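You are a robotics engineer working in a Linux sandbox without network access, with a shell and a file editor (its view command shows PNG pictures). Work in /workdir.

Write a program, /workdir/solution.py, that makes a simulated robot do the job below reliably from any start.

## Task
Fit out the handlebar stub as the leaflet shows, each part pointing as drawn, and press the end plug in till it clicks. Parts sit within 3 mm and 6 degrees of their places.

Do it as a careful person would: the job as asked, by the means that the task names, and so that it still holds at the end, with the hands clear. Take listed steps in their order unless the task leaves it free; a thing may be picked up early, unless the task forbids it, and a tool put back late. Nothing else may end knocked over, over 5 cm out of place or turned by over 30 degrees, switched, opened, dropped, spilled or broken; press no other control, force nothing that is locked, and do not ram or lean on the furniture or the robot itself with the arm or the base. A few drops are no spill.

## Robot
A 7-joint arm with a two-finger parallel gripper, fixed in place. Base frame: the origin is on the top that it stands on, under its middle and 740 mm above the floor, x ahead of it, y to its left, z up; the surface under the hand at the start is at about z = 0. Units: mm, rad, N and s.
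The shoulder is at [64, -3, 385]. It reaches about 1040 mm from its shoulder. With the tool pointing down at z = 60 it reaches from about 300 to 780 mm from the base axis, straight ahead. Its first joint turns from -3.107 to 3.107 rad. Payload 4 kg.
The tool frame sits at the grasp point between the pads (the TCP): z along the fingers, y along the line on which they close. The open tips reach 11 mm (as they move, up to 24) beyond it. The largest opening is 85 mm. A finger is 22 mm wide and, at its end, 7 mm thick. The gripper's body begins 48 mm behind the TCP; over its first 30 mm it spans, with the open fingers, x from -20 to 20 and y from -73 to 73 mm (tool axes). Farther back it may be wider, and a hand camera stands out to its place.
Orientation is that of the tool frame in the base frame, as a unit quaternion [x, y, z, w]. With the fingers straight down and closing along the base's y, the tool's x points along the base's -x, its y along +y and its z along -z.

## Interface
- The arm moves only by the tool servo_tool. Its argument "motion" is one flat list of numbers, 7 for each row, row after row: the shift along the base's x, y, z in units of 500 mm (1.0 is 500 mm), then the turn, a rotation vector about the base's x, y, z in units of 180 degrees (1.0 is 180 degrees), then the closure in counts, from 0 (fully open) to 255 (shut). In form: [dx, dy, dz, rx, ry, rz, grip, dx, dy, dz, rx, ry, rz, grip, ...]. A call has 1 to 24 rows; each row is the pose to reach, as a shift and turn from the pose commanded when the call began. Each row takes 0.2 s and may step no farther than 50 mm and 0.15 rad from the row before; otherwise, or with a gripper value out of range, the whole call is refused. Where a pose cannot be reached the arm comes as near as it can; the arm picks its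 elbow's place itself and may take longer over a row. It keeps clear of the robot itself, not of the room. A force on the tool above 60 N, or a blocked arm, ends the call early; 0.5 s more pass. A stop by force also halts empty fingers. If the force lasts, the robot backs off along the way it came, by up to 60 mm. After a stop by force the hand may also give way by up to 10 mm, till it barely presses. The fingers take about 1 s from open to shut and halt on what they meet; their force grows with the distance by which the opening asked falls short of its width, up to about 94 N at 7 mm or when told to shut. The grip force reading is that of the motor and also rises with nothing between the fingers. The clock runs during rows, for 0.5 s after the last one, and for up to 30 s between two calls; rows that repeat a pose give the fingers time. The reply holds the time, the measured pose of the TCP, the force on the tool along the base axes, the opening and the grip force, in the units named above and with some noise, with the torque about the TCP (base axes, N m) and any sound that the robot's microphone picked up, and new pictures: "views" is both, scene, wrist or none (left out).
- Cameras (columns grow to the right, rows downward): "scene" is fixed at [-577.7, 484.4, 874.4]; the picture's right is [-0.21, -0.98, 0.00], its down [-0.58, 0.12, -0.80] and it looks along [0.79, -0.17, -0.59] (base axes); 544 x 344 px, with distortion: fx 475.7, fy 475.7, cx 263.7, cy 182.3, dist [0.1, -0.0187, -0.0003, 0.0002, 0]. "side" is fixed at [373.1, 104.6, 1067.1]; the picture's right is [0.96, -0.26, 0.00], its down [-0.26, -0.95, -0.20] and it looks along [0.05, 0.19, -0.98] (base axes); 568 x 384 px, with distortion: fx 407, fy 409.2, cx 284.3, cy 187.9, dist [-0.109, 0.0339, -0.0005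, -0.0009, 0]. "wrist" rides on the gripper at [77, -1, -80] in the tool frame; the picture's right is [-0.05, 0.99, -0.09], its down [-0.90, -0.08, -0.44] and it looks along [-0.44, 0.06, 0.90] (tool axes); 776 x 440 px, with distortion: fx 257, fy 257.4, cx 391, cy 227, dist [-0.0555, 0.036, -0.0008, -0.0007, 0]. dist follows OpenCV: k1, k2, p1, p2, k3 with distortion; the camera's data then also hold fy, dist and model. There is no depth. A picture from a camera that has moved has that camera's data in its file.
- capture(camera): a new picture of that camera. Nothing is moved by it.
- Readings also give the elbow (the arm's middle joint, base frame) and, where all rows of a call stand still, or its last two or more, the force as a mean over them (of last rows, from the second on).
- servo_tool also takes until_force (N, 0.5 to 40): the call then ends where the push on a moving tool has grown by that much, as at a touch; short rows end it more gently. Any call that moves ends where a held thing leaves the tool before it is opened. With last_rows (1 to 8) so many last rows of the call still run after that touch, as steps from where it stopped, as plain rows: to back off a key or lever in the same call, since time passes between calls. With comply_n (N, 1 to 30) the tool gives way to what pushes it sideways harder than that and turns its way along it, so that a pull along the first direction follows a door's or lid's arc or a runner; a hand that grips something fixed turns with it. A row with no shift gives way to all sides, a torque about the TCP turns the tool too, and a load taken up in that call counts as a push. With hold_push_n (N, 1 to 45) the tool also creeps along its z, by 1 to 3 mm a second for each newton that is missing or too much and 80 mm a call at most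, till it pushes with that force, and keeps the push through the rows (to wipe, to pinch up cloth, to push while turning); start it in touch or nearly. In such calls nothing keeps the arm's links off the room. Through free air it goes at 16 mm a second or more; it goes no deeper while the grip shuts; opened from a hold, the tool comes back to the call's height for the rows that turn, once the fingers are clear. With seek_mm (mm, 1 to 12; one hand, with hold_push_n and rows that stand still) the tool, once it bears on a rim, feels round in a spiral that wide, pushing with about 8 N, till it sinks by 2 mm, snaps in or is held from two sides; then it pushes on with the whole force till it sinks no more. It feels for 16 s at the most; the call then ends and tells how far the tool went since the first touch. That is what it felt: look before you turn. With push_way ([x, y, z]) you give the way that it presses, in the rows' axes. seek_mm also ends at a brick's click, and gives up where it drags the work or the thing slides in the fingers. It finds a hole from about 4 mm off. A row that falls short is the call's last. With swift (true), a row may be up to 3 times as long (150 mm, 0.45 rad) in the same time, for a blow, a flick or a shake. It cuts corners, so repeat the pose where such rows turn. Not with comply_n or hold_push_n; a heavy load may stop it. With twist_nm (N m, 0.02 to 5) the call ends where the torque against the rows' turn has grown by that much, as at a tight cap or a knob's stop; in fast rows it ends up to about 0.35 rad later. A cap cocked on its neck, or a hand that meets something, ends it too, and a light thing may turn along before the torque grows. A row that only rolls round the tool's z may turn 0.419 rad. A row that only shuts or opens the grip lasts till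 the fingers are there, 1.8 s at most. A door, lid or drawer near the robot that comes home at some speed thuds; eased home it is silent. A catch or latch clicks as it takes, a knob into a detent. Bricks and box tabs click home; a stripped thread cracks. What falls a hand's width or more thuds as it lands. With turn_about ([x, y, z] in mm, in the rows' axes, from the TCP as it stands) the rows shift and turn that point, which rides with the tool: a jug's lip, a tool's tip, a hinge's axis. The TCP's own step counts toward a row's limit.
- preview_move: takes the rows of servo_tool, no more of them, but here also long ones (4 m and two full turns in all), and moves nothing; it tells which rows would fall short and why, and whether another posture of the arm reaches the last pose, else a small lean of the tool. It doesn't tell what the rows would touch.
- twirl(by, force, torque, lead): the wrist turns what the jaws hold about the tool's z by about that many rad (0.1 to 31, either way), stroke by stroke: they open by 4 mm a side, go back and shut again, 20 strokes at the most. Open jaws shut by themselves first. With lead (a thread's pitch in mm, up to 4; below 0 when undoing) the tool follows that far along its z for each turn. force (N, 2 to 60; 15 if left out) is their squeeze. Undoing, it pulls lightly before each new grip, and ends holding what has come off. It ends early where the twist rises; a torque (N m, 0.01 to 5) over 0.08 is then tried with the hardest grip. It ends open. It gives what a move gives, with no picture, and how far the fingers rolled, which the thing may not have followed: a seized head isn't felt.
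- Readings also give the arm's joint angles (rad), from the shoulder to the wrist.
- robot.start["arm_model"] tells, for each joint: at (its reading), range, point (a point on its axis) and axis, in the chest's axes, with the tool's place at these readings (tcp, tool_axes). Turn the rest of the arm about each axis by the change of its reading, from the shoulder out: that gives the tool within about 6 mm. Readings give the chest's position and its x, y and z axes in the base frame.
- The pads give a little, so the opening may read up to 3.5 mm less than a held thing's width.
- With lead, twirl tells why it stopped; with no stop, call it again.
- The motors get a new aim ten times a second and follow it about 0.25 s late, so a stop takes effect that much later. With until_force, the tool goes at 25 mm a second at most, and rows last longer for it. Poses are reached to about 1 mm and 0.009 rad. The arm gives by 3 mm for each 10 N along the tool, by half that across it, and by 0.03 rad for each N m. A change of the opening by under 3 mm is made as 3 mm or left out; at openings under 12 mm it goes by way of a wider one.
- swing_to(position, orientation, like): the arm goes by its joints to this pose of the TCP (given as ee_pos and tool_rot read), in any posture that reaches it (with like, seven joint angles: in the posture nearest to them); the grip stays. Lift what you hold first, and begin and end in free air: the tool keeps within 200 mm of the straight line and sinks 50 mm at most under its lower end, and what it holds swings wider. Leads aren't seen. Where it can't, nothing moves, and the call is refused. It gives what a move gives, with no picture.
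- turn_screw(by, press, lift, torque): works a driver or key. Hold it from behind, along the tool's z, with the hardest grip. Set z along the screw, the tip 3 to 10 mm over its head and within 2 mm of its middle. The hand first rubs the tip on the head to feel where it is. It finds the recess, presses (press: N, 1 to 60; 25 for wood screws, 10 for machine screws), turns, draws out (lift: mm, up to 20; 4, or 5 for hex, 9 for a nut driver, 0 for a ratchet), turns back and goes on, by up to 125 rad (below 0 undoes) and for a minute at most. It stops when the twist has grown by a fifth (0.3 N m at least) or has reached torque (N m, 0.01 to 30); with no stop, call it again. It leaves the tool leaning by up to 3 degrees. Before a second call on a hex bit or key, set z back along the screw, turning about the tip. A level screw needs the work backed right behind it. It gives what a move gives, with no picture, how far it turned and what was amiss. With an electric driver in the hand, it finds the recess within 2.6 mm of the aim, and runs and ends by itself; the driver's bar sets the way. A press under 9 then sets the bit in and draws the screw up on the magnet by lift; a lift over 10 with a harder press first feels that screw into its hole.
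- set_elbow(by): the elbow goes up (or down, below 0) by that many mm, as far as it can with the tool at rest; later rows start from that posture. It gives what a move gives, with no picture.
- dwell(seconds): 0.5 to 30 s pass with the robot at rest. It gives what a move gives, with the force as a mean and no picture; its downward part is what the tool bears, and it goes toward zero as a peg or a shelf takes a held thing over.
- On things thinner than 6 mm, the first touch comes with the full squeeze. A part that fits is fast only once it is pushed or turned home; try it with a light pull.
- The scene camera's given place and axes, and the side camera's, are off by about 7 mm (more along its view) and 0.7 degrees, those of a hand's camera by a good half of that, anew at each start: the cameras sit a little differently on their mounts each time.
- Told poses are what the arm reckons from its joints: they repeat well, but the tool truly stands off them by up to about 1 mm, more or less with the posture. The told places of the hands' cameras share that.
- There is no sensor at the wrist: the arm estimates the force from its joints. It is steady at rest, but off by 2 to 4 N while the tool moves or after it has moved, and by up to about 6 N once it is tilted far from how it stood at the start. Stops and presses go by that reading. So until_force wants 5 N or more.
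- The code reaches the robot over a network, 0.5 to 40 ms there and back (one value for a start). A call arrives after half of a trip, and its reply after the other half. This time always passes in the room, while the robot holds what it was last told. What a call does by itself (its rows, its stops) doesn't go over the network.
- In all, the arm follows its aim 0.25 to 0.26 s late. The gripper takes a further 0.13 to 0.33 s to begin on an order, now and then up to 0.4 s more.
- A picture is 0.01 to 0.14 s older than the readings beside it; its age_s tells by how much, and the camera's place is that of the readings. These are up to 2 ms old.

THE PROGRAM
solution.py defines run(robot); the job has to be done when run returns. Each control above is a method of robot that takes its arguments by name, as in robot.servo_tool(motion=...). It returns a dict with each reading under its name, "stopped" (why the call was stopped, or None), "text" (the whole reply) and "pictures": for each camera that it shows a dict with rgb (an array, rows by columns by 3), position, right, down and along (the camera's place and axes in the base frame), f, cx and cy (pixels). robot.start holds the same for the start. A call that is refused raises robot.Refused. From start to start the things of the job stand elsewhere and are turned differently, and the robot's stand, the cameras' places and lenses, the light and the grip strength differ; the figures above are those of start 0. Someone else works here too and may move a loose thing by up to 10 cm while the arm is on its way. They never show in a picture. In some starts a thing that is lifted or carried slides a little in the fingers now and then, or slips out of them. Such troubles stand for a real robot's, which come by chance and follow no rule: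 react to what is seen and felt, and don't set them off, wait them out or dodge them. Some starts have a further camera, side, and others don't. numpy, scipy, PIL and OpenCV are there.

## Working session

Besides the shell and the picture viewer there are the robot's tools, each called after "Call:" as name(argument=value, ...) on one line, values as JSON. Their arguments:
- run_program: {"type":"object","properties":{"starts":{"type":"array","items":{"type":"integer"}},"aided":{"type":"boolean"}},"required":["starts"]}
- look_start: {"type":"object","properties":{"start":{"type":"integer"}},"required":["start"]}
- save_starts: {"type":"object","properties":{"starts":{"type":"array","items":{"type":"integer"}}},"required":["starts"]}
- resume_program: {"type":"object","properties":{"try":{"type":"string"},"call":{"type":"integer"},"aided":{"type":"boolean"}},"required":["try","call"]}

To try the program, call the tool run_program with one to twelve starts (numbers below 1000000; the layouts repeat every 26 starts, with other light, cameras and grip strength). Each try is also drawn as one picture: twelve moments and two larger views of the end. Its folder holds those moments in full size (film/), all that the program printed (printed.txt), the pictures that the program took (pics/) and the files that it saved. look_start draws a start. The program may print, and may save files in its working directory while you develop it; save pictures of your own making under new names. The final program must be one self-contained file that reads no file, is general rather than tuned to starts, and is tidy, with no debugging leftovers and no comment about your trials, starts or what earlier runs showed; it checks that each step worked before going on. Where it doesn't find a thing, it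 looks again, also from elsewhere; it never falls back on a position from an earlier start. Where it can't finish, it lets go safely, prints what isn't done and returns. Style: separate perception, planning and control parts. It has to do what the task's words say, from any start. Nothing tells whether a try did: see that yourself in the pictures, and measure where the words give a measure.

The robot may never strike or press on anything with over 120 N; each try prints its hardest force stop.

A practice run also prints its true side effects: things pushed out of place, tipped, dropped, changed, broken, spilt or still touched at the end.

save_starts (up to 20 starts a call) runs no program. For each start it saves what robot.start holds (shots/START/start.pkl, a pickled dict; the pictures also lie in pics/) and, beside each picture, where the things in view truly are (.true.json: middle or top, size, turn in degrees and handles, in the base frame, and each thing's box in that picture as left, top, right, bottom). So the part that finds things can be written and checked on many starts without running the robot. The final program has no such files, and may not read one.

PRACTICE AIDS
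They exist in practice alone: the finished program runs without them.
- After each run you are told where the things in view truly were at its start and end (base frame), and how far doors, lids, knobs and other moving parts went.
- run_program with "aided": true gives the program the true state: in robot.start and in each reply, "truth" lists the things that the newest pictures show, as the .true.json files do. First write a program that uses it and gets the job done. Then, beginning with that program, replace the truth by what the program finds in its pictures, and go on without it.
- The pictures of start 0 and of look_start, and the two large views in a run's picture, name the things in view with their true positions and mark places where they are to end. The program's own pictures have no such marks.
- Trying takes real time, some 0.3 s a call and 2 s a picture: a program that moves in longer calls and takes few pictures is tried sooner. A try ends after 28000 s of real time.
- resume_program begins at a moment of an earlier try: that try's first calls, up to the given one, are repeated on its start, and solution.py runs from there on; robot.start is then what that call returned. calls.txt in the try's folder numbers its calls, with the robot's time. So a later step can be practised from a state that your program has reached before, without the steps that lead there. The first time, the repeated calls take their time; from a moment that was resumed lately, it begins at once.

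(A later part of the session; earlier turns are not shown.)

```bash
cd /workdir; cat build.sh; wc -l src/*; cat src/m_control*
```

```text
#!/bin/bash
cd /workdir; cat src/[a-z]_*.py > dev/sol.py; cat src/[a-y]_*.py > dev/final.py
if [ "$1" = final ]; then cp dev/final.py solution.py; else cp dev/sol.py solution.py; fi
   452 src/a_geometry.py
   237 src/b_models.py
   231 src/c_vision.py
   159 src/d_find.py
    46 src/e_relief.py
   250 src/f_scene.py
   615 src/h_plan.py
   147 src/m_control.py
   500 src/p_job.py
    69 src/z_debug.py
  2706 total


# =============================================================================
# Control
# =============================================================================

SHUT = 1.5


class Setback(Exception):
    """A step didn't work; it may be tried again."""


class Hindered(Setback):
    """The arm didn't get where it was sent."""


class Impasse(Setback):
    """A setback that a further try seldom mends."""


class Arm:
    """Moves the arm and the fingers, and takes the pictures."""

    def __init__(self, robot):
        self.robot, self.reading = robot, robot.start
        self.kinematics, self.mount = Kinematics(robot.start), Mount()
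        self.aim, self.asked_opening = self.pose, OPENINGS[-1]
        self.gripping, self.heard = False, ""

    @property
    def pose(self):
        return Pose(Rotation.from_quat(self.reading["tool_rot"]).as_matrix(),
                    self.reading["ee_pos"])

    @property
    def joints(self):
        return np.array(self.reading["joint angles"])

    @property
    def height(self):
        return self.reading["ee_pos"][2]

    @property
    def opening(self):
        return self.reading["grip_width"]

    @property
    def held_width(self):
        """The opening with what the pads give under a light squeeze."""
        return self.opening - 0.8 + self.reading["grip_force"] / 10

    @property
    def load(self):
        return self.reading["wrist_force"][2]

    @property
    def clicked(self):
        return "snap" in self.heard or "click" in self.heard

    def call(self, control, aim, **arguments):
        """Runs a control that ends at the aim. Tells whether it got there."""
        try:
            self.reading = getattr(self.robot, control)(**arguments)
        except self.robot.Refused as refusal:
            raise Hindered(f"a move was refused ({refusal})") from None
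        self.heard += str(self.reading.get("heard", ""))
        arrived = not self.reading["stopped"] and self.pose.distance(aim, 60) < 3
        self.aim = aim if arrived else self.pose
        if self.gripping and (self.reading["grip_force"] < 0.4 or self.opening < SHUT):
            self.gripping = False
            raise Setback("it slipped out of the fingers")
        return arrived

    def servo(self, rows, views="none", **options):
        closure = round(np.interp(self.asked_opening, OPENINGS, COUNTS))
        motion = [[*shift / 500, *spin / np.pi, closure] for shift, spin in map(self.aim.gap, rows)]
        return self.call("servo_tool", rows[-1], motion=np.ravel(motion).tolist(), views=views,
                         **options)

    def trace(self, poses, step, **options):
        """Goes through the poses in straight lines. Tells whether nothing stopped it."""
        rows = []
        for a, b in zip([self.aim, *poses], poses):
            count = int(a.distance(b, 250) / step) + 1
            rows += [a.toward(b, (i + 1) / count) for i in range(count)]
        return all(self.servo(rows[i:i + 24], **options) for i in range(0, len(rows), 24))

    def reach(self, poses, step):
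        """Goes through the poses, and makes up for ending short. Tells whether it got there."""
        return self.trace(poses, step) or not self.reading["stopped"] and self.trace(poses[-1:], 10)

    def move(self, poses, step=25):
        if not self.reach(poses, step):
            raise Hindered("the arm didn't reach a pose")

    def feel(self, poses, force=10, step=4):
        """Goes slowly through the poses. Tells whether it ended early at a touch."""
        for _ in range(5):
            if self.trace(poses, step, until_force=force):
                return False
            before, poses = self.pose, poses[-1:]
            if self.trace(poses, step, until_force=force):
                return False
            if self.pose.distance(before, 0) < 3:
                break
        return True

    def swing(self, tool):
        for pose, joints in self.kinematics.legs(self.joints, tool):
            try:
                self.call("swing_to", pose, position=pose.p.tolist(), like=joints.tolist(),
                          orientation=Rotation.from_matrix(pose.R).as_quat().tolist())
            except Hindered:
                self.trace([pose], 20)
            if self.reading["stopped"] or self.pose.distance(pose, 60) > 12:
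                raise Hindered("a swing didn't reach its end")

    def spread(self, opening):
        self.gripping, self.asked_opening = False, opening
        if not self.servo([self.aim] * 3):
            self.servo([self.aim] * 3)

    def grip(self, width, squeezes, force=0):
        """Squeezes a thing by one amount after the other till it is held with the force.
        Tells whether it is held at all."""
        for squeeze in squeezes:
            if not self.gripping or self.reading["grip_force"] < force:
                self.spread(width - squeeze)
                self.gripping = self.reading["grip_force"] > 1.1 and SHUT < self.opening < width + 4
        return self.gripping

    def wring(self, centre, depth):
        """Sinks by a depth while turning to and fro round the vertical through a centre."""
        sways = 7.5 * DEG * np.array([1, 2, 1, 0, -1, -2, -1, 0])
        self.servo([self.aim.turned(turn(Z * sway), centre).shifted(-depth * i / len(sways) * Z)
                    for i, sway in enumerate(sways, 1)])

    def press(self, force, rows, **options):
        """Pushes straight down with the force, from where the tool stands."""
        self.servo([self.aim] * rows, hold_push_n=force, push_way=[0, 0, -1], **options)
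        self.aim = self.pose

    def look(self):
        self.servo([self.aim], views="wrist")
        return View(self.reading["pictures"]["wrist"], self.mount,
                    hand_in_sight(self.pose, self.opening))
```

```bash
cd /workdir; cat src/p_job*
```

```text
# =============================================================================
# The job
# =============================================================================

MOST_STEPS = 24
MOST_IMPASSES = 3
MOST_CORRECTIONS = 5
MOST_OFFERS = 5

# A fitted part is set straight once it seems to be off by more than this share of its tolerance.
SAFE_SHARE = 0.53

# By how much the fingers fall short of a part's width: as a rule, so that a soft part stays
# round enough for the tube, and where a soft part isn't felt at that.
FIRM_SQUEEZES, FIRM_FORCE = (7, 11), 40
LIGHT_SQUEEZES = (3.6, 3.0, 4.2, 2.4)
HARDER_SQUEEZES = (8.5, 13, 18)


@dataclass
class Hold:
    """A part in the fingers, the way by which it was taken, and how often it may still
    be offered to the tube before it is set down and taken anew."""

    part: Part
    grasp: Grasp
    source: Access
    offers: int

    @property
    def squashed(self):
        return self.part.kind.soft and not self.grasp.by_wall


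class Job:
    """Fits the parts one after the other, checking each step."""

    def __init__(self, robot):
        self.arm = Arm(robot)
        self.scene = self.hand = None
        self.target = self.way = self.hold = None
        self.stack_checked, self.impasses = True, 0
        self.shunned, self.corrected = [], []
        self.light_squeezes = cycle(LIGHT_SQUEEZES)

    def planner(self, tight=False):
        return Planner(self.scene, self.hand, self.arm.kinematics, self.shunned, tight)

    # Looking round

    def views_from(self, poses):
        self.arm.spread(OPENINGS[-1])
        views = []
        for pose in poses:
            try:
                self.arm.swing(pose)
                views.append(self.arm.look())
            except Hindered:
                continue
        return views

    def survey(self):
        arm, kinematics = self.arm, self.arm.kinematics
        spots = spot_stub_feet([View(p, Mount()) for p in arm.reading["pictures"].values()])
        ahead = [520 * heading(bearing(arm.pose.p) + a * DEG) for a in (0, -35, 35, -70, 70)]
        for place in [*spots[:3], *ahead]:
            views = self.views_from(viewpoints(kinematics, place, FIRST_LOOKS))
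            stub = find_stub(views, place) if views else None
            if stub:
                views = self.views_from(viewpoints(kinematics, stub.pose.p, SURVEY)) or views
                self.scene = Scene(stub, views)
                self.hand = Hand(views[0].hand.pose.inverse() @ views[0].pose)
                return
        raise Setback("the stub wasn't found")

    def look_round(self, place, looks=SEARCH):
        planner = self.planner()
        poses = [pose for pose in viewpoints(self.arm.kinematics, place, looks)
                 if planner.over_relief([pose.shifted(-40 * Z)], OPENINGS[-1])]
        views = self.views_from(poses)
        if views:
            self.scene.find_missing(views)

    def look_for(self, parts):
        """Looks for what has left its place, and farther round if none of the parts is
        known. Returns those that are."""
        scene = self.scene
        while scene.lost_at:
            place = scene.lost_at.pop()
            if scene.missing:
                self.look_round(place)
        for offset in [0 * Z] + [230 * heading(a * DEG) for a in range(20 * self.impasses, 360, 60)]:
            if not any(part.body for part in parts):
                self.look_round(scene.stub.pose.p + offset, SEARCH if offset.any() else SURVEY)
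        if not any(part.body for part in parts):
            raise Impasse("it wasn't found")
        return [part for part in parts if part.body]

    def check_stack(self):
        place = self.scene.stub.pose.p + self.scene.stack[-1].kind.height / 2 * Z
        views = self.views_from(viewpoints(self.arm.kinematics, place, INSPECTION))
        if not views:
            raise Setback("the stub couldn't be looked at")
        self.scene.check_stack(views)
        self.stack_checked = True

    # Moving along a planned way

    def enter(self, way):
        self.withdraw()
        self.target = way.poses[0]
        self.arm.swing(way.poses[-1])
        self.way = way

    def carry_to(self, way):
        """Enters a way with the held part, by a low route if there is one: it can't fall far from there."""
        arm, hold, source = self.arm, self.hold, self.way
        route = source and self.planner().low_route(hold.part, hold.grasp, arm.joints, source, way)
        if route and arm.reach(source.stretch(arm.height, route[0].p[2]) + route, 15):
            self.target, self.way = way.poses[0], way
        else:
            self.enter(way)

    def stretch_to(self, rise):
        poses = self.way.poses
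        return self.way.stretch(self.arm.height, min(poses[0].p[2] + rise, poses[-1].p[2]))

    def sink_to(self, height, force=10, step=4):
        """Goes straight down. Tells whether it ended early at a touch."""
        return self.arm.feel([self.arm.aim.shifted((height - self.arm.aim.p[2]) * Z)], force, step)

    def withdraw(self):
        if self.way:
            way = self.way.passing(self.arm.pose)
            *poses, top = way.stretch(self.arm.height, way.poses[-1].p[2])
            self.arm.reach([*poses, self.arm.kinematics.drawn_in(top)], 15)
            if self.arm.height < top.p[2] - 15:
                raise Hindered("the hand didn't come clear")
            self.way = None

    # Taking, carrying and letting go

    def approach(self, part, way):
        """Brings the open fingers round a part, looking at it on the way down. Returns the last view."""
        arm, scene, views, missing = self.arm, self.scene, [], self.scene.missing
        part.body = way.body
        play = ON_STUB if part in scene.stack else STANDING if part.upright else LYING
        self.enter(way)
        arm.spread(way.opening)
        for rise in (200, 100, 40, 0):
            if rise >= 100 and play is not ON_STUB:
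                arm.move(self.stretch_to(rise))
            elif arm.feel(self.stretch_to(rise)) and arm.height > self.way.poses[0].p[2] + 2.5:
                raise Hindered("the hand met something on its way down")
            view, before = arm.look(), part.body
            if rise >= 100:
                scene.watch(view)
            if part.body and not scene.follow(part, [view], play, earlier=views) and play is not ON_STUB:
                part.missed_at += (part.body.middle,)
                scene.forget(part)
            if scene.missing != missing or part.body.distance_moved(way.body) > 7:
                raise Setback("things aren't where they were")
            views = [view] if part.body.distance_moved(before) > 3 else [*views, view]
            self.way = way.ending_at(part.body.pose @ way.grasp.tool)
        if arm.pose.distance(self.way.poses[0], 0) > (0.7 if way.grasp.by_wall else 2):
            arm.feel(self.way.poses[:1])
        return view

    def close_on(self, move):
        """Grips the part as hard as suits it. Tells whether it is held."""
        grasp = move.picking.grasp
        if not move.part.kind.soft or grasp.by_wall:
            return self.arm.grip(grasp.width, FIRM_SQUEEZES, FIRM_FORCE)
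        first = next(self.light_squeezes) if move.purpose is Purpose.MOUNT else FIRM_SQUEEZES[0]
        return self.arm.grip(grasp.width, (first, *HARDER_SQUEEZES))

    def take(self, move):
        arm, part, way = self.arm, move.part, move.picking
        view = self.approach(part, way)
        if not self.close_on(move):
            arm.spread(way.opening)
            if part not in self.scene.stack:
                self.scene.forget(part)
            raise Hindered("the fingers didn't get hold of it")
        across = arm.pose.R[:, 1]
        centred = part.body.pose.shifted(across * (across @ (arm.pose.p - self.way.poses[0].p)))
        self.hold = Hold(part, replace(way.grasp, tool=centred.inverse() @ arm.pose), way,
                         MOST_OFFERS * (move.purpose is Purpose.MOUNT))
        if way.grasp.by_wall:
            self.confirm_shape(view)

    def confirm_shape(self, before):
        """Lets go of a part that has lost the outline that it had in the view before."""
        part, view = self.hold.part, self.arm.look()
        standing, others = part.body, self.scene.bodies(part)
        self.check_held(view)
        if support(part.body, [view], others) < 0.75 * support(standing, [before], others):
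            self.let_go()
            part.body, part.misfits = standing, part.misfits + 1
            raise Setback("it doesn't stay round when it is taken by its wall")

    def track_held(self):
        part = self.hold.part
        part.body = part.body.at(self.arm.pose @ self.hold.grasp.tool.inverse())
        return part

    def check_held(self, view, on_stub=False):
        """Sees how the part sits in the fingers. Tells whether it was made out."""
        part, grasp, tool = self.track_held(), self.hold.grasp, self.arm.pose
        play = BY_WALL if grasp.by_wall else IN_HAND
        if part.kind is PLUG and self.scene.on_tube(part):
            play = PUSHED
        if self.hold.squashed:
            shape = part.kind.shape.flattened(grasp.tool.R[:, 1], min(1, self.arm.held_width / grasp.width))
            part.body, play = replace(part.body, shape=shape), PUSHED
        seen = (self.scene.follow(part, [view], ON_STUB) if on_stub
                else self.scene.follow(part, [view], play, tool @ PAD_MIDDLE))
        part.body = replace(part.body, shape=part.kind.shape)
        self.hold.grasp = replace(grasp, tool=part.body.pose.inverse() @ tool)
        return seen

    def keep_to(self, way, offset=0):
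        """Fits the way to the grasp as it now is, unless that needs a new plan."""
        tool = way.body.pose @ self.hold.grasp.tool
        higher = np.clip(tool.p[2] - way.poses[0].p[2], 0, 30)
        if tool.distance(way.poses[0].shifted(higher * Z), 100) > (13 if way.grasp.by_wall else 7):
            raise Setback("it slid in the fingers")
        self.way = way.ending_at(tool.shifted(offset))

    def let_go(self):
        part, self.hold = self.track_held(), None
        self.arm.spread(self.way.opening)
        return part

    def touch_down(self, sure):
        """Lowers the held part onto the top and lets it go. Unless it is sure to stand
        where the way leads, it is to be looked for."""
        arm, way, grasp = self.arm, self.way, self.hold.grasp
        early = arm.feel(self.stretch_to(3)) or arm.feel(self.stretch_to(-1), 6, 0.5)
        sure = sure and not (early and arm.height > way.poses[0].p[2] + 3)
        part = self.let_go()
        if sure and part.upright:
            part.body = way.body
        else:
            part.tried += (grasp,)
            self.scene.forget(part)

    def set_down(self, way):
        """Puts the held part on the top by a planned way, else back where it was."""
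        self.carry_to(way or self.hold.source)
        sure = way and self.check_held(self.arm.look())
        if sure:
            self.keep_to(way)
        self.arm.move(self.stretch_to(50))
        self.touch_down(sure)

    def drag(self, way):
        """Draws the held part just over the top to where the way leads."""
        arm = self.arm
        self.way, self.target = way, way.poses[0]
        if arm.feel([arm.aim.shifted(6 * Z), way.poses[0].shifted(6 * Z)], 12, 5):
            raise Hindered("it met something on the top")
        self.touch_down(True)

    # Fitting

    def confirm_hold(self, view):
        if not self.check_held(view):
            self.hold.offers = 0
            raise Setback("it isn't in the fingers as it was taken")

    def line_up(self, way):
        """Holds the part just over the tube. Returns the tool's height as they meet."""
        arm, scene = self.arm, self.scene
        rim = scene.tube_top[2] - way.body.bottom
        self.carry_to(way)
        for gap in (HEADROOM, 5):
            arm.move(self.stretch_to(rim + gap), 12)
            view = arm.look()
            self.confirm_hold(view)
            self.keep_to(way, scene.tube_offset(view))
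        arm.move(self.stretch_to(rim + 4), 3)
        return self.way.poses[0].p[2] + rim

    def thread_on(self, rim):
        """Gets the held part onto the tube's end."""
        arm, kind = self.arm, self.hold.part.kind
        self.sink_to(rim - kind.lead - 4, kind.push, 0.8)
        if arm.height > rim - kind.lead - 0.5:
            arm.press(kind.push, 3, seek_mm=4)
        self.confirm_hold(arm.look())

    def coax_on(self, rim):
        """Wrings a squashed part on the tube's end till the tube opens its bore. That spreads
        the fingers; till then the part slides up between them."""
        arm, hold = self.arm, self.hold
        hold.offers = 0
        self.sink_to(rim - 1, 9, 0.8)
        for _ in range(4):
            opened = arm.opening > hold.grasp.width - 1.6
            arm.wring(self.scene.tube_top, 2.5)
            if opened:
                hold.offers = MOST_OFFERS // 2
                return self.thread_on(arm.height + 2)
        self.confirm_hold(arm.look())

    def uncock(self):
        """Frees a part that jams on the tube: a soft one by setting it upright and wringing
        it, another by raising the side on which it is held."""
        arm, part, top = self.arm, self.hold.part, self.scene.tube_top
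        self.check_held(arm.look())
        if part.kind.soft:
            arm.trace([arm.pose.turned(turn_onto(part.body.axis, unit(part.body.axis + 2 * Z)), top)], 3)
            for depth in (5, 7):
                arm.wring(top, depth)
        else:
            hinge = unit(np.cross(arm.pose.p - part.body.pose.p, Z))
            arm.trace([arm.pose.turned(turn(hinge * 2 * DEG), part.body.pose.p)], 3)

    def lower(self):
        """Brings the held part down the tube and lets it go just over the way's end,
        since a push would turn the loose parts below."""
        arm, way = self.arm, self.way
        for _ in range(4):
            end = max(way.poses[0].p[2], arm.height + way.body.pose.p[2] - self.track_held().body.pose.p[2])
            if arm.height < end + 4 or not self.sink_to(end + 3, 12) or arm.height < end + 20:
                self.leave_on_stub(self.let_go())
                return
            self.uncock()
        self.hold.offers = 0
        raise Setback("it stuck on the tube")

    def leave_on_stub(self, part):
        if part not in self.scene.stack:
            self.scene.stack.append(part)
        part.body, self.stack_checked = self.scene.seat(part), False

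    def mount(self, way):
        self.hold.offers -= 1
        part, rim = self.hold.part, self.line_up(way)
        flat = self.hold.squashed and self.arm.opening < self.hold.grasp.width - 1.6
        (self.coax_on if flat else self.thread_on)(rim)
        if not self.scene.on_tube(part) or part.body.axis[2] < np.cos(6 * DEG):
            part.misfits += not self.hold.offers
            raise Setback("it didn't go onto the tube")
        self.lower()

    def straighten(self, way):
        """Turns the held part round the tube to where the way leads. A plug or a soft part
        that only hung on the tube's end is put on anew."""
        self.check_held(self.arm.look(), on_stub=True)
        start, grasp, kind = self.hold.part.body.pose, self.hold.grasp, self.hold.part.kind
        end = Pose(way.body.pose.R, np.append(way.body.pose.p[:2], start.p[2] + 1))
        self.arm.feel([start.toward(end, share) @ grasp.tool for share in np.linspace(0.2, 1, 5)], 12)
        self.way = way
        if (kind is PLUG or kind.soft) and start.p[2] > self.scene.tube_top[2] - 10:
            self.hold.offers = MOST_OFFERS
            self.mount(way)
        else:
            self.lower()

    def carry_out(self, move):
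        if move.purpose is Purpose.STRAIGHTEN:
            self.corrected.append(move.part)
            self.stack_checked = False
        self.take(move)
        {Purpose.MOUNT: self.mount, Purpose.SHIFT: self.set_down, Purpose.DRAG: self.drag,
         Purpose.STRAIGHTEN: self.straighten}[move.purpose](move.placing)

    def deliver(self):
        """Goes on with a part that is still held after a setback."""
        hold, planner = self.hold, self.planner()
        way = planner.mounting(hold.part, hold.grasp) if hold.offers else None
        if way and not way.blockers:
            self.mount(way)
        else:
            hold.offers = 0
            self.set_down(planner.setting_down(hold.part, hold.grasp))

    def press_plug(self):
        """Presses on the plug's cap with the tips of the shut fingers."""
        arm, plug = self.arm, self.scene.stack[-1]
        above = viewpoints(arm.kinematics, self.scene.stub.pose.p, STRAIGHT_DOWN)[0]
        home = Pose(above.R, self.scene.seat(plug).point(8 * Z) + finger_reach(0) * Z)
        self.enter(Access(plug.body, None, 0, [home, above], 0, []))
        arm.spread(0)
        self.stack_checked = False
        self.sink_to(home.p[2] + 16)
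        self.sink_to(home.p[2] - 2, 8, 1)
        for force in (25, 45):
            if not arm.clicked:
                arm.press(force, 8)
        while not arm.clicked and arm.load < 52 and arm.height > home.p[2] - 3 and not arm.reading["stopped"]:
            arm.servo([arm.aim.shifted(-1.5 * Z)] * 2)
        if not arm.clicked:
            raise Impasse("the plug didn't click")

    # The order of things

    def recover(self):
        """Takes note of a part that has slipped out, and brings the hand up. A part that
        won't come off the tube is left on it."""
        arm, scene = self.arm, self.scene
        if self.hold and self.hold.squashed:
            arm.grip(self.hold.grasp.width, HARDER_SQUEEZES)
        if self.hold and not arm.gripping:
            self.hold.part.misfits += self.hold.grasp.by_wall
            part, self.hold = self.track_held(), None
            if part in scene.stack or part in scene.due and scene.off_tube(part.body) < 8:
                self.leave_on_stub(part)
            else:
                scene.forget(part)
                self.stack_checked = not scene.stack
            if self.way:
                arm.spread(self.way.opening)
        try:
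            self.withdraw()
        except Hindered:
            if self.hold and scene.on_tube(self.track_held()):
                self.leave_on_stub(self.let_go())
            raise

    def correction(self):
        """The move that sets the lowest crooked part straight, or None."""
        moves = (self.planner().straightening(part) for part in self.scene.stack
                 if not self.scene.sits_well(part, SAFE_SHARE) and self.corrected.count(part) < MOST_CORRECTIONS)
        return next(filter(None, moves), None)

    def step(self, count):
        """Does the next thing toward having so many parts fitted. Tells whether they are."""
        scene = self.scene
        self.recover()
        if self.hold:
            self.deliver()
            return False
        if not self.stack_checked:
            self.check_stack()
        move = self.correction()
        if not move and len(scene.stack) < count:
            parts = self.look_for(scene.due)
            move = self.planner().next_move(parts) or self.planner(tight=True).next_move(parts)
            if not move:
                self.shunned.clear()
                parts[0].misfits += 1
                scene.forget(parts[0])
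                raise Impasse("the hand has no way to it")
        if move:
            self.carry_out(move)
        elif count == len(LEAFLET_ORDER) and not self.arm.clicked:
            self.press_plug()
        else:
            return True
        return False

    def fit(self, count):
        self.shunned, self.impasses, self.arm.heard = [], 0, ""
        for _ in range(MOST_STEPS):
            try:
                if self.step(count):
                    return
            except Setback as setback:
                print(f"Step {count}, {LEAFLET_ORDER[count - 1].name}: {setback}.")
                if isinstance(setback, Hindered) and self.target:
                    self.shunned.append(self.target)
                self.impasses += isinstance(setback, Impasse)
                if self.impasses == MOST_IMPASSES:
                    break
        raise Setback("too many tries failed")

    def stand_down(self):
        """Puts down what is still held and brings the hand clear."""
        for _ in range(MOST_OFFERS):
            try:
                self.recover()
                if self.hold:
                    self.hold.offers = 0
                    self.deliver()
            except Setback as setback:
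                print(f"Letting go: {setback}.")

    def run(self):
        done = 0
        try:
            self.survey()
            while done < len(LEAFLET_ORDER):
                self.fit(done + 1)
                done += 1
        except Setback as setback:
            print(f"Stopped: {setback}.")
            self.stand_down()
        faults = [f"the {part.kind.name} doesn't seem to sit as drawn"
                  for part in (self.scene.stack[:done] if done else []) if not self.scene.sits_well(part, 0.9)]
        faults += [f"the {kind.name} isn't fitted" for kind in LEAFLET_ORDER[done:]]
        print(f"Not done: {'; '.join(faults)}." if faults else "All parts are fitted and the plug has clicked.")


def run(robot):
    Job(robot).run()
```

```bash
cd /workdir; cat src/h_plan*
```

```text
# =============================================================================
# Planning
# =============================================================================

def tool_turn(yaw, lean=0.0):
    """The tool pointing down with its camera toward yaw; a lean lowers the camera."""
    return turn(Z * yaw) @ turn(Y * lean) @ np.diag([1.0, -1.0, -1.0])


class Kinematics:
    """The arm's postures with the elbow up."""

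    def __init__(self, start):
        model = start["arm_model"]
        chest = Pose(np.transpose(start["chest axes"]), start["chest position"])
        self.known = np.array(model["at"])
        self.limits = np.array(model["range"])
        self.pivots, self.axes = chest(model["point"]), unit(model["axis"]) @ chest.R.T
        self.tool = chest @ Pose(Rotation.from_matrix(model["tool_axes"]).as_matrix().T, model["tcp"])
        self.stretched, pivots, axes = self.forward(np.zeros(7))
        self.senses = np.sign(axes[:, 1] + axes[:, 2])
        self.shoulder = np.append(pivots[0, :2], pivots[1, 2])
        self.sideways = pivots[5, 1] - pivots[0, 1]
        self.upper, self.fore, self.hand = np.diff([*pivots[1::2, 2], self.stretched.p[2]])
        self.spans = (abs(self.upper + self.fore * np.exp(1j * (self.limits[3, 1] - 0.04))),
                      self.upper + self.fore - 11)

    def forward(self, joints):
        """The tool's pose, and each joint's pivot and axis."""
        moved, pivots, axes = Pose(), [], []
        for pivot, axis, angle in zip(self.pivots, self.axes, joints - self.known):
            pivots.append(moved(pivot))
            axes.append(moved.R @ axis)
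            moved = moved @ Pose().turned(turn(axis * angle), pivot)
        return moved @ self.tool, np.array(pivots), np.array(axes)

    def wrist(self, tool):
        """The wrist's place from the shoulder."""
        return tool((0, 0, -self.hand)) - self.shoulder

    def reaches(self, tool):
        wrist = self.wrist(tool)
        return np.hypot(*wrist[:2]) > 150 and self.spans[0] < np.linalg.norm(wrist) < self.spans[1]

    def drawn_in(self, tool):
        """The tool's pose, drawn toward the robot as far as it takes to reach it."""
        wrist = self.wrist(tool)
        excess = np.hypot(*wrist[:2]) - np.sqrt((self.spans[1] - 1) ** 2 - wrist[2] ** 2)
        return tool.shifted(-max(excess, 0) * heading(bearing(wrist)))

    def posture(self, tool, near=None):
        """Joint angles for a pose in reach, continuing those of a pose nearby."""
        wrist = self.wrist(tool)
        radius = np.hypot(*wrist[:2])
        out = np.sqrt(radius ** 2 - self.sideways ** 2)
        waist = bearing(wrist) - np.arcsin(self.sideways / radius)
        elbow = np.arccos(np.clip((out ** 2 + wrist[2] ** 2 - self.upper ** 2 - self.fore ** 2)
                                  / (2 * self.upper * self.fore), -1, 1))
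        lift = np.arctan2(out, wrist[2]) - np.arctan2(
            self.fore * np.sin(elbow), self.upper + self.fore * np.cos(elbow))
        rest = (turn(Z * waist) @ turn(Y * (lift + elbow))).T @ tool.R @ self.stretched.R.T
        joints = self.senses * [waist, lift, 0, elbow, np.arctan2(rest[1, 2], rest[0, 2]),
                                angle_between(rest[:, 2], Z), np.arctan2(rest[2, 1], -rest[2, 0])]
        near = np.zeros(7) if near is None else near
        if abs(wrap(joints[4] - near[4])) > np.pi / 2 + abs(joints[5]):
            joints[4:] = joints[4] + np.pi, -joints[5], joints[6] + np.pi
        return near + wrap(joints - near)

    def line(self, joints, start, end):
        """Poses of the tool on a straight line, rolling the way that the joints allow."""
        first, last, poses = self.posture(start, joints), self.posture(end), []
        for share in np.linspace(0, 1, 2 + int(start.distance(end, 0) / 15 + np.abs(last - first).max() * 10)):
            between, rolled = start.toward(end, share), self.forward(first + share * (last - first))[0].R
            along = unit(start.R[:, 2] + share * (end.R[:, 2] - start.R[:, 2]))
            poses.append(Pose(turn_onto(rolled[:, 2], along) @ rolled, between.p))
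        return poses

    def legs(self, joints, tool):
        """Poses and postures that lead from the joints to the tool's pose without sinking."""
        start = self.forward(joints)[0]
        low, high = (self.limits + (0.02, -0.02)).T
        end, legs = np.clip(self.posture(tool), low, high), []
        for share in np.linspace(0, 1, 2 + int(np.abs(end - joints).max()))[1:-1]:
            posture = joints + share * (end - joints)
            pose = self.forward(posture)[0]
            tilt = angle_between(pose.R[2], start.R[2] + share * (tool.R[2] - start.R[2]))
            height = start.toward(tool, share).p[2] + 80 * tilt
            raised = self.posture(self.drawn_in(pose.shifted((height - pose.p[2]) * Z)), posture)
            raised[5] = min(raised[5], high[5] - 0.15)
            legs.append((self.forward(raised)[0], posture))
        return legs + [(tool, end)]

    def strain(self, joints):
        """Grows from 0 as joints come near their ends and the upper arm near the robot's
        mast; over 1 the other joints can't make up for it."""
        upper_arm = np.linspace(self.shoulder, self.forward(joints)[1][3], 20)[:, :2]
        crowding = max(0, 140 - np.linalg.norm(upper_arm - MAST, axis=1).min()) / 60
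        joints = joints.copy()
        if abs(joints[5]) < 0.25:
            joints[4], joints[6] = 0, joints[4] + joints[6]
        room = np.minimum(joints - self.limits[:, 0], self.limits[:, 1] - joints)
        return crowding + max(0, 0.7 - 2 * room[[4, 6]].min(), 1.2 - 6 * room[[0, 1, 5]].min())


# Looks at a place: the camera's side (degrees from the far one), how far out and how high.
FIRST_LOOKS = ((150, 100, 400), (90, 60, 400))
SURVEY = ((150, 160, 345), (120, 15, 300), (90, 160, 345), (30, 160, 345), (0, 15, 300),
          (-30, 160, 345), (-90, 160, 345), (-120, 15, 300), (-150, 160, 345))
SEARCH = ((135, 70, 330), (45, 70, 330), (-45, 70, 330), (-135, 70, 330))
INSPECTION = ((150, 80, 305), (30, 80, 305), (-90, 80, 305))
STRAIGHT_DOWN = ((90, 0, 305), (-90, 0, 305), (0, 0, 305))


def viewpoints(kinematics, place, looks):
    """The tool's poses for those of the looks that the arm can take."""
    poses = []
    for side, out, height in looks:
        yaw = bearing(place - kinematics.shoulder) + side * DEG
        tool = Pose(tool_turn(yaw, -out / 16 * DEG), place + out * heading(yaw) + height * Z)
        poses.append(kinematics.drawn_in(tool))
    return [p for p in poses if kinematics.reaches(p) and kinematics.strain(kinematics.posture(p)) < 1]


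LEANS = range(-55, 46, 5)


@dataclass(frozen=True, eq=False)
class Grasp:
    """The tool's pose in a part's frame. Grasps of one family mount a part alike."""

    tool: Pose
    width: float
    cost: float = 0.0
    family: tuple = ()
    by_wall: bool = False

    @property
    def spot(self):
        return self.tool(PAD_MIDDLE.p)


def pinching_pose(centre, width, depth, yaw, lean, spot=0):
    """The tool's pose with the centre at a spot of the pads' breadth at its height."""
    side, slope = (1 if lean >= 0 else -1), max(np.tan(abs(lean)), 1e-6)
    far = max(-depth / slope, depth * slope - PAD_WIDTH / np.cos(lean))
    corner = centre - depth * Z - side * np.interp(spot, (-1, 1), (far, depth * slope)) * heading(yaw)
    rotation = tool_turn(yaw, lean)
    return Pose(rotation, corner - rotation @ (side * PAD_WIDTH / 2, 0, finger_reach(width)))


@lru_cache(16)
def grasps_of(kind, scale):
    """All grasps of an upright part, the best first."""
    found = [Grasp(pinching_pose(np.multiply(p.centre, scale), p.width * scale,
                                 (p.depth + 1.5) * scale - 1.5, yaw * DEG, lean * DEG, spot),
                   p.width * scale, p.cost + abs(lean - p.lean) / (50 if lean > 0 else 35) + abs(spot),
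                   (p, lean, 0 if kind.round else yaw, spot))
             for p in kind.pinches for yaw in p.yaws for lean in LEANS for spot in p.spots]
    return sorted(found, key=lambda grasp: grasp.cost)


@lru_cache(16)
def wall_grasps(kind, scale):
    """All grasps of an upright sleeve with the corner of one pad in its bore, the best first."""
    chord, found = 14 * scale, []
    inner, outer = np.sqrt((BORE * scale) ** 2 - chord ** 2 / 4), kind.shape.solids[0].radius * scale
    for lean, side, yaw in lattice((45, 35, 25, -25, -35, -45), (-90, 90), ALL_YAWS).reshape(-1, 3):
        centre = kind.height * scale * Z + (inner + outer) / 2 * heading(yaw + side * DEG)
        tool = pinching_pose(centre, outer - inner, chord * np.sin(2 * abs(lean) * DEG) / 2, yaw, lean * DEG)
        found.append(Grasp(tool, outer - inner, (45 - abs(lean)) / 40 + (lean < 0), (lean, side), True))
    return sorted(found, key=lambda grasp: grasp.cost)


def fallen_grasps(kind, body):
    """All grasps of a part that lies on another face."""
    up, floor, found = body.pose.R[2], body.bottom, []
    waists = [waist for solid in kind.shape.solids for waist in solid.waists(up)]
    for i, (centre, across, width) in enumerate([*waists, *kind.spans]):
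        if abs(across @ up) < 0.3 and 8 < width < 60:
            cost = np.linalg.norm(centre - kind.shape.middle) / 40 if i < len(waists) else -1
            cost += 2 * (abs(across @ up) > 0.15)
            centre, width = body.point(centre), width * body.scale
            for side, lean, spot in lattice((-90, 90), LEANS, (0, -0.5, 0.5)).reshape(-1, 3):
                tool = body.pose.inverse() @ pinching_pose(
                    centre, width, min(centre[2] - floor - 0.8, 8),
                    bearing(body.pose.R @ across) + side * DEG, lean * DEG, spot)
                if kind.reversible and tool.R[2, 2] > 0:
                    tool = kind.reversal(body.scale) @ tool
                found.append(Grasp(tool, width, cost + abs(lean) / 100 + abs(spot), (*centre, side, spot)))
    return found


def rough_grasps(body):
    """Grasps from all sides that are good enough to draw a body over the top, the best first."""
    floor, found = body.bottom, []
    for centre in [body.point(solid.ball[0]) for solid in body.shape.solids if solid.ball[1] > 12]:
        for spot, lean, yaw in lattice((0, -0.7, 0.7), LEANS[::2], ALL_YAWS).reshape(-1, 3):
            tool = pinching_pose(centre, 30, min(centre[2] - floor - 0.8, 8), yaw, lean * DEG, spot)
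            x, y, z = tool.local(body.skin).T
            between = y[(np.abs(x) < PAD_WIDTH / 2 + 1) & (z < finger_reach(30) + 1)]
            width = np.ptp(between) if len(between) else 0
            if 8 < width < 65:
                tool = tool @ Pose(p=(between.min() + width / 2) * Y)
                found.append(Grasp(body.pose.inverse() @ tool, width,
                                   max(0, width - 33) / 8 + abs(lean) / 60 + 2 * abs(spot)))
    return sorted(found, key=lambda grasp: grasp.cost)


@dataclass(frozen=True)
class Release:
    """How a part is let go over the origin of a level top, and how it then comes to lie."""

    held: Pose
    lying: Pose
    cost: float


def best_release(kind, scale, grasp, hand):
    """The release that leaves a part most nearly upright after the shortest fall."""
    shape, away, best = kind.shape, -grasp.tool.R[:, 2], None
    middle, axis = shape.middle * scale, unit(np.cross(away, Z))
    pieces = [(middle - grasp.tool(piece.corners), distance) for spare in (0, 9)
              for piece, distance in hand.pieces(round(grasp.width + spare))]
    for tilt in np.arange(0, angle_between(away, Z) + DEG, 5 * DEG):
        held = turn(axis * tilt)
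        height = max(shape.standing_height(held[2]) * scale + 0.3,
                     *[(arms @ held[2]).max() + distance for arms, distance in pieces])
        fall = height - shape.standing_height(held[2]) * scale
        if best is None or best.cost > 0.3 + fall / 4:
            rest = max((shape.settled(*turn(axis * (tilt + doubt))[2].round(2)) for doubt in (0, 10 * DEG)),
                       key=kind.tilt) if tilt else Z
            rest = Z if rest[2] > 0.99 else rest
            low = shape.standing_height(rest) * scale + 0.3
            best = cheapest([best, Release(
                Pose(held, height * Z) @ Pose(p=-middle),
                Pose(turn_onto(held @ rest, Z) @ held, low * Z) @ Pose(p=-middle),
                0.3 * (tilt > 0) + fall / 4 + (height - low) / 12 + 4 * kind.tilt(rest))])
    return best


@dataclass(eq=False)
class Access:
    """A way for the hand to a body: poses from the grasp up to where the arm may swing."""

    body: Body
    grasp: Grasp
    opening: float
    poses: list
    cost: float
    blockers: list

    def at_height(self, height):
        x, y, z = np.transpose([pose.p for pose in self.poses])
        return Pose(self.poses[0].R, (np.interp(height, z, x), np.interp(height, z, y), height))

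    def stretch(self, start, end):
        """The poses on the way from one height of the tool to another."""
        passed = [pose for pose in self.poses if (pose.p[2] - start) * (pose.p[2] - end) < 0]
        return passed[::-1 if end < start else 1] + [self.at_height(end)]

    def in_grasp(self, grasp):
        return replace(self, grasp=grasp, body=self.body.at(self.poses[0] @ grasp.tool.inverse()))

    def ending_at(self, tool):
        return replace(self, poses=[tool.shifted(pose.p - self.poses[0].p) for pose in self.poses])

    def passing(self, tool):
        return self.ending_at(tool.shifted(self.poses[0].p - self.at_height(tool.p[2]).p))


Purpose = Enum("Purpose", "MOUNT SHIFT DRAG STRAIGHTEN")


@dataclass
class Move:
    """Which part to take next, how to take it and how to put it on the stub or the top."""

    purpose: Purpose
    part: Part
    picking: Access
    placing: Access

    @property
    def cost(self):
        return self.picking.cost + self.placing.cost


def cheapest(options):
    return min(filter(None, options), key=lambda option: option.cost, default=None)


HEADROOM = 22


class Planner:
    """Chooses grasps and ways for the hand in the scene as it stands. A tight planner
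    keeps no margin from the things that aren't modelled, and would rather mount a part
    in an awkward grasp than clear another out of the way."""

    BLOCKED = 4.0

    def __init__(self, scene, hand, kinematics, shunned=(), tight=False):
        self.scene, self.hand, self.kinematics, self.shunned = scene, hand, kinematics, shunned
        margin = ndimage.minimum_filter if tight else ndimage.maximum_filter
        self.heights = margin(scene.relief.heights(scene.bodies()), 3)
        self.scale, self.swing_level = scene.stub.scale, scene.tube_top[2] + 70
        self.clearing_cost, self.reserved, self.known_sites = self.BLOCKED if tight else 1.8, [], {}

    def way_up(self, tool, body, straight, aside):
        """Poses from the tool's up to the swing level, or None if some are out of reach."""
        poses = [tool] + ([tool.shifted(aside + 50 * Z)] if aside.any() else [])
< truncated lines 314-374 >
...       if strain <= 1 and (grasp.by_wall or self.clearance([tool, tool], grasp.width + 4, body) > -0.5):
                found = None
                for spare in (9,) if on_stub or grasp.by_wall else (18, 9):
                    option = Access(body, grasp, grasp.width + spare, poses,
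                                    strain + 0.3 * aside.any() + 0.2 * (spare < 18), [])
                    found = cheapest([found, self.checked(option, part, on_stub)])
                    if found and found.cost < option.cost + 0.2 and not found.blockers:
                        break
                if found:
                    return found
        return None

    def checked(self, access, part, on_stub):
        """The access with the cost of tight places and of loose parts in its way, or None."""
        poses, opening, body = access.poses, access.opening, access.body
        if (not self.over_relief(poses, opening)
                or not access.grasp.by_wall and self.clearance(poses, opening, body) < 0):
            return None
        tightest, blockers = 20, []
        for fixed in [self.scene.stub, *[p.body for p in self.scene.stack if p is not part], ROBOT_STAND]:
            room = self.clearance(poses, opening, fixed, None if on_stub else body)
            if room < (0 if on_stub else 2):
                return None
            tightest = tightest if on_stub else min(tightest, room)
        for other in self.scene.loose:
            if other is not part:
                room = self.clearance(poses, opening, other.body, body)
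                if room < 2.5 or (on_stub and body.distance(other.body.skin).min() < 3):
                    blockers.append(other)
                else:
                    tightest = min(tightest, room)
        clearing = len(blockers) * (self.clearing_cost if on_stub else self.BLOCKED)
        return replace(access, blockers=blockers, cost=access.cost + max(0, 10 - tightest) / 15 + clearing)

    def low_route(self, part, grasp, joints, source, goal):
        """Poses that carry a part from one way to another no higher than the things round
        it call for, or None."""
        kinematics, relief, held = self.kinematics, self.scene.relief, part.body.at(grasp.tool.inverse())
        heights = np.maximum(self.heights, self.scene.level)
        for body in self.scene.bodies(part) + [ROBOT_STAND]:
            np.maximum.at(heights, relief.index(body.skin), body.skin[:, 2])
        heights = ndimage.maximum_filter(heights, 5) + HEADROOM
        skin = np.vstack([held.skin] + [shape.skin(10) for shape, _ in self.hand.pieces(round(grasp.width))])
        line = kinematics.line(joints, *(way.at_height(way.poses[0].p[2] + 50) for way in (source, goal)))
        places = np.array([pose.p for pose in line])
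        lifts = [max(0, (heights[relief.index(points)] - points[:, 2]).max()) for points in (p(skin) for p in line)]
        needs = np.minimum(places[:, 2] + lifts, max(source.poses[-1].p[2], goal.poses[-1].p[2]))
        levels = [needs[np.hypot(*(places - place).T[:2]) < 70].max() for place in places]
        route = [kinematics.drawn_in(pose.shifted((min(max(levels[:i + 1]), max(levels[i:])) - pose.p[2]) * Z))
                 for i, pose in enumerate(line)]
        sound = all(kinematics.reaches(a) and np.hypot(*(a.p - b.p)[:2]) < 25 for a, b in zip(route, line))
        return route if sound and self.arm_strain(route, joints) <= 1 else None

    def picking(self, part, grasp):
        """The best way to a loose part, the grasp's own cost included."""
        body = part.body
        poses = [body.pose] + [body.pose @ part.kind.reversal(body.scale)] * part.kind.reversible
        way = cheapest(self.access(part, body.at(pose), grasp) for pose in poses
                       if (pose.R @ grasp.tool.R)[2, 2] < -0.4)
        return way and replace(way, cost=way.cost + grasp.cost)

    def mounting(self, part, grasp, yaws=None):
        """The best way to bring a part down the stub. Where the hand has no room, the
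        part slides the last bit."""
        seat, best = self.scene.seat(part), None
        for slide, cost in part.kind.slides:
            for yaw in yaws or (ALL_YAWS if part.kind.round else [0]):
                if best is None or best.cost > cost + 0.25:
                    body = seat.at(seat.pose @ Pose(turn(Z * yaw), slide * Z))
                    found = self.access(part, body, grasp, on_stub=True)
                    best = cheapest([best, found and replace(found, cost=found.cost + cost)])
        return best

    def mountings(self, part):
        """The ways to mount a part in its better grasps, the best first. A soft one is
        taken by its wall and across by turns, till it goes on."""
        ways, found = {}, []
        grasps = wall_grasps if part.kind.soft and part.misfits % 2 == 0 else grasps_of
        for grasp in grasps(part.kind, self.scale):
            if all(grasp.cost < way.grasp.cost + way.cost + 0.5 for way in found):
                if grasp.family not in ways:
                    ways[grasp.family] = self.mounting(part, grasp)
                if ways[grasp.family]:
                    found.append(ways[grasp.family].in_grasp(grasp))
        return sorted(found, key=lambda way: way.grasp.cost + way.cost)

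    def release(self, part, grasp):
        return best_release(part.kind, self.scale, grasp, self.hand)

    def righting_grasps(self, part, body):
        """The grasps of a fallen part, first those in which it can best be stood up.
        Spots at which that has been tried before come later."""
        def cost(grasp):
            tries = sum(np.linalg.norm(grasp.spot - other.spot) < 15 for other in part.tried)
            return grasp.cost + self.release(part, grasp).cost + tries

        return sorted((replace(grasp, cost=cost(grasp)) for grasp in fallen_grasps(part.kind, body)),
                      key=lambda grasp: grasp.cost)

    def handiness(self, part):
        """How free, how easy to reach and how far from the top's edges each place on it is;
        0 where there is no room."""
        scene, relief = self.scene, self.scene.relief
        free = np.isinf(self.heights)
        for body in scene.bodies(part) + [*map(scene.seat, scene.parts), ROBOT_STAND, *self.reserved]:
            free[relief.index(body.skin)] = False
        radius = np.linalg.norm((relief.places - self.kinematics.shoulder)[..., :2], axis=2)
        room, inland = relief.depth_in(free & relief.nearby), relief.depth_in(relief.top)
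        return (200 + np.minimum(room, 110) + inland / 4 - np.abs(radius - 510) / 4) * (room > 35)

    def roomy_places(self, part):
        """Places on the top for a part, the handiest first, and one near where it is."""
        places, score = self.scene.relief.places, self.handiness(part)
        peaks = (score == ndimage.maximum_filter(score, 11)) & (score > 0)
        near = (score - np.linalg.norm(places - part.body.middle, axis=2)).argmax()
        found = [*places[peaks][np.argsort(-score[peaks])[:5]], places.reshape(-1, 3)[near]]
        return [(x, y, self.scene.level) for x, y, _ in found]

    def sites(self, part, lying):
        """Level frames on the top for a part that will lie so, each with the cost of
        taking it from there as the next move needs, the best first."""
        body, wanted, found = part.body.at(lying), {}, []
        upright = part.kind.stands(lying)
        for grasp in ([way.grasp for way in self.mountings(part)] if upright
                      else self.righting_grasps(part, body)):
            wanted.setdefault(grasp.family, grasp)
        for rank, place in enumerate(self.roomy_places(part)):
            frames = [Pose(turn(Z * yaw), place) for yaw in ALL_YAWS[::2]]
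            ways = [cheapest(self.access(part, body.at(frame @ lying), grasp)
                             for grasp in list(wanted.values())[:3]) for frame in frames]
            ways = [cheapest(ways)] * len(ways) if part.kind.round and upright else ways
            found += [((way.cost if way else self.BLOCKED) + rank / 10, frame)
                      for way, frame in zip(ways, frames)]
        return sorted(found, key=lambda option: option[0])

    def track_is_free(self, part, picking, end):
        """Whether a part that was taken so can go just over the top to the tool's end pose."""
        kinematics, relief, start = self.kinematics, self.scene.relief, picking.poses[0]
        joints, width = kinematics.posture(start, kinematics.posture(picking.poses[-1])), picking.grasp.width
        for i, share in enumerate(np.linspace(0, 1, 2 + int(start.distance(end, 100) / 15))[1:]):
            tool = start.toward(end, share)
            body, joints = part.body.at(tool @ picking.grasp.tool.inverse()), kinematics.posture(tool, joints)
            if (not kinematics.reaches(tool) or kinematics.strain(joints) > 0.7
                    or not self.over_relief([tool], width)
                    or i > 1 and np.isfinite(self.heights[relief.index(body.skin)]).any()
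                    or any(self.clearance([tool, tool], width, other, body) < min(2 * i, 5)
                           for other in self.scene.bodies(part) + [ROBOT_STAND])):
                return False
        return True

    def carrying_cost(self, part, picking, placing):
        """Grows with the height from which a part could fall between two ways."""
        joints = self.kinematics.posture(picking.poses[0], self.kinematics.posture(picking.poses[-1]))
        route = self.low_route(part, picking.grasp, joints, picking, placing) or placing.poses
        return max(0, max(pose.p[2] for pose in route) - placing.poses[0].p[2] - 100) / 300

    def setting_down(self, part, grasp, picking=None, drawn=False):
        """The best way to put a held part on the top, or None. A part that is drawn from
        where it was picked needs a free track."""
        release, best = self.release(part, grasp), None
        key = (part, *release.lying.R.round(1).ravel())
        if key not in self.known_sites:
            self.known_sites[key] = self.sites(part, release.lying)
        for cost, frame in self.known_sites[key]:
            body = part.body.at(frame @ release.held)
            if cost < (best.cost if best else 2 if drawn else np.inf) and body.distance_moved(part.body) > 25:
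                way = self.access(part, body, grasp, aslant=not part.kind.stands(release.held))
                if way and not way.blockers and (not drawn or self.track_is_free(part, picking, way.poses[0])):
                    cost += self.carrying_cost(part, picking, way) if picking and not drawn else 0
                    best = cheapest([best, replace(way, cost=way.cost + cost)])
        return best

    def shifting(self, part, waiting=()):
        """A move that brings a part to a better place or stands it up, or first shifts
        one that is in its way."""
        pickings = []
        for grasp in (grasps_of(part.kind, self.scale) if part.upright
                      else self.righting_grasps(part, part.body)):
            if sum(way.cost < grasp.cost + 0.2 for way in pickings) < 6:
                way = self.picking(part, grasp)
                if way and not set(way.blockers) & set(waiting):
                    pickings.append(way)
        pickings.sort(key=lambda way: way.cost)
        free, best = [way for way in pickings if not way.blockers][:8], None
        for purpose in [Purpose.DRAG] * bool(part.upright) + [Purpose.SHIFT]:
            moves = (Move(purpose, part, way, self.setting_down(part, way.grasp, way, purpose is Purpose.DRAG))
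                     for way in free)
            best = best or cheapest(move for move in moves if move.placing)
        for blocker in dict.fromkeys(p for way in pickings for p in way.blockers):
            best = best or self.shifting(blocker, (*waiting, part))
        return best or self.dragging(part)

    def dragging(self, part):
        """A move that draws a part out of a spot where it can't be taken, or None."""
        body = part.body
        shifts = np.array([0 * Z] + [far * heading(yaw) for far in (60, 120) for yaw in ALL_YAWS[::2]])
        scores = self.handiness(part)[self.scene.relief.index(body.middle + shifts)]
        shifts = [shifts[i] for i in np.argsort(-scores) if scores[i] > scores[0] + 10]
        for picking in (self.access(part, body, grasp) for grasp in rough_grasps(body) if shifts):
            for shift in shifts if picking and not picking.blockers else ():
                placing = self.access(part, body.at(body.pose.shifted(shift)), picking.grasp)
                if placing and not placing.blockers and self.track_is_free(part, picking, placing.poses[0]):
                    return Move(Purpose.DRAG, part, picking, placing)
        return None

    def straightening(self, part):
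        """A move that turns a fitted part toward its seat and brings it down, or None.
        One that is down already is best taken far from the tube."""
        scene, down = self.scene, self.scene.is_down(part)
        yaw = scene.yaw_on_stub(part.body)
        yaw -= 0 if part.kind.round else np.clip(yaw, -40 * DEG, 40 * DEG)
        turned = part.body.at(scene.seat(part).pose @ Pose(turn(Z * yaw)))
        for grasp in sorted(grasps_of(part.kind, self.scale),
                            key=lambda grasp: grasp.cost - down * np.hypot(*grasp.spot[:2]) / 10):
            picking = self.access(part, part.body, grasp, on_stub=True, aslant=down)
            if picking and all(self.clearance([picking.poses[0]] * 2, grasp.width, other.body) > -1
                               for other in scene.stack if other is not part):
                placing = (self.access(part, turned, grasp, on_stub=True, aslant=True) if down
                           else self.mounting(part, grasp, [yaw]))
                if placing and not picking.blockers + placing.blockers:
                    return Move(Purpose.STRAIGHTEN, part, picking, placing)
        return None

    def next_move(self, parts):
        """The move that brings one of these like parts nearer to being fitted, or None."""
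        placings, best = self.mountings(parts[0]), None
        if not placings:
            return None
        if placings[0].blockers:
            self.reserved = [Body(self.hand.wrist, placings[0].poses[0])]
        for move in filter(None, map(self.shifting, placings[0].blockers + self.scene.overhung_by(parts[0]))):
            return move
        for placing in placings:
            for part in parts:
                promising = not best or placing.grasp.cost + placing.cost < best.cost
                if part.upright and promising and not placing.blockers:
                    picking = self.picking(part, placing.grasp)
                    if picking and not picking.blockers:
                        best = cheapest([best, Move(Purpose.MOUNT, part, picking, placing)])
        for part in parts:
            best = best or self.shifting(part)
        return best
```

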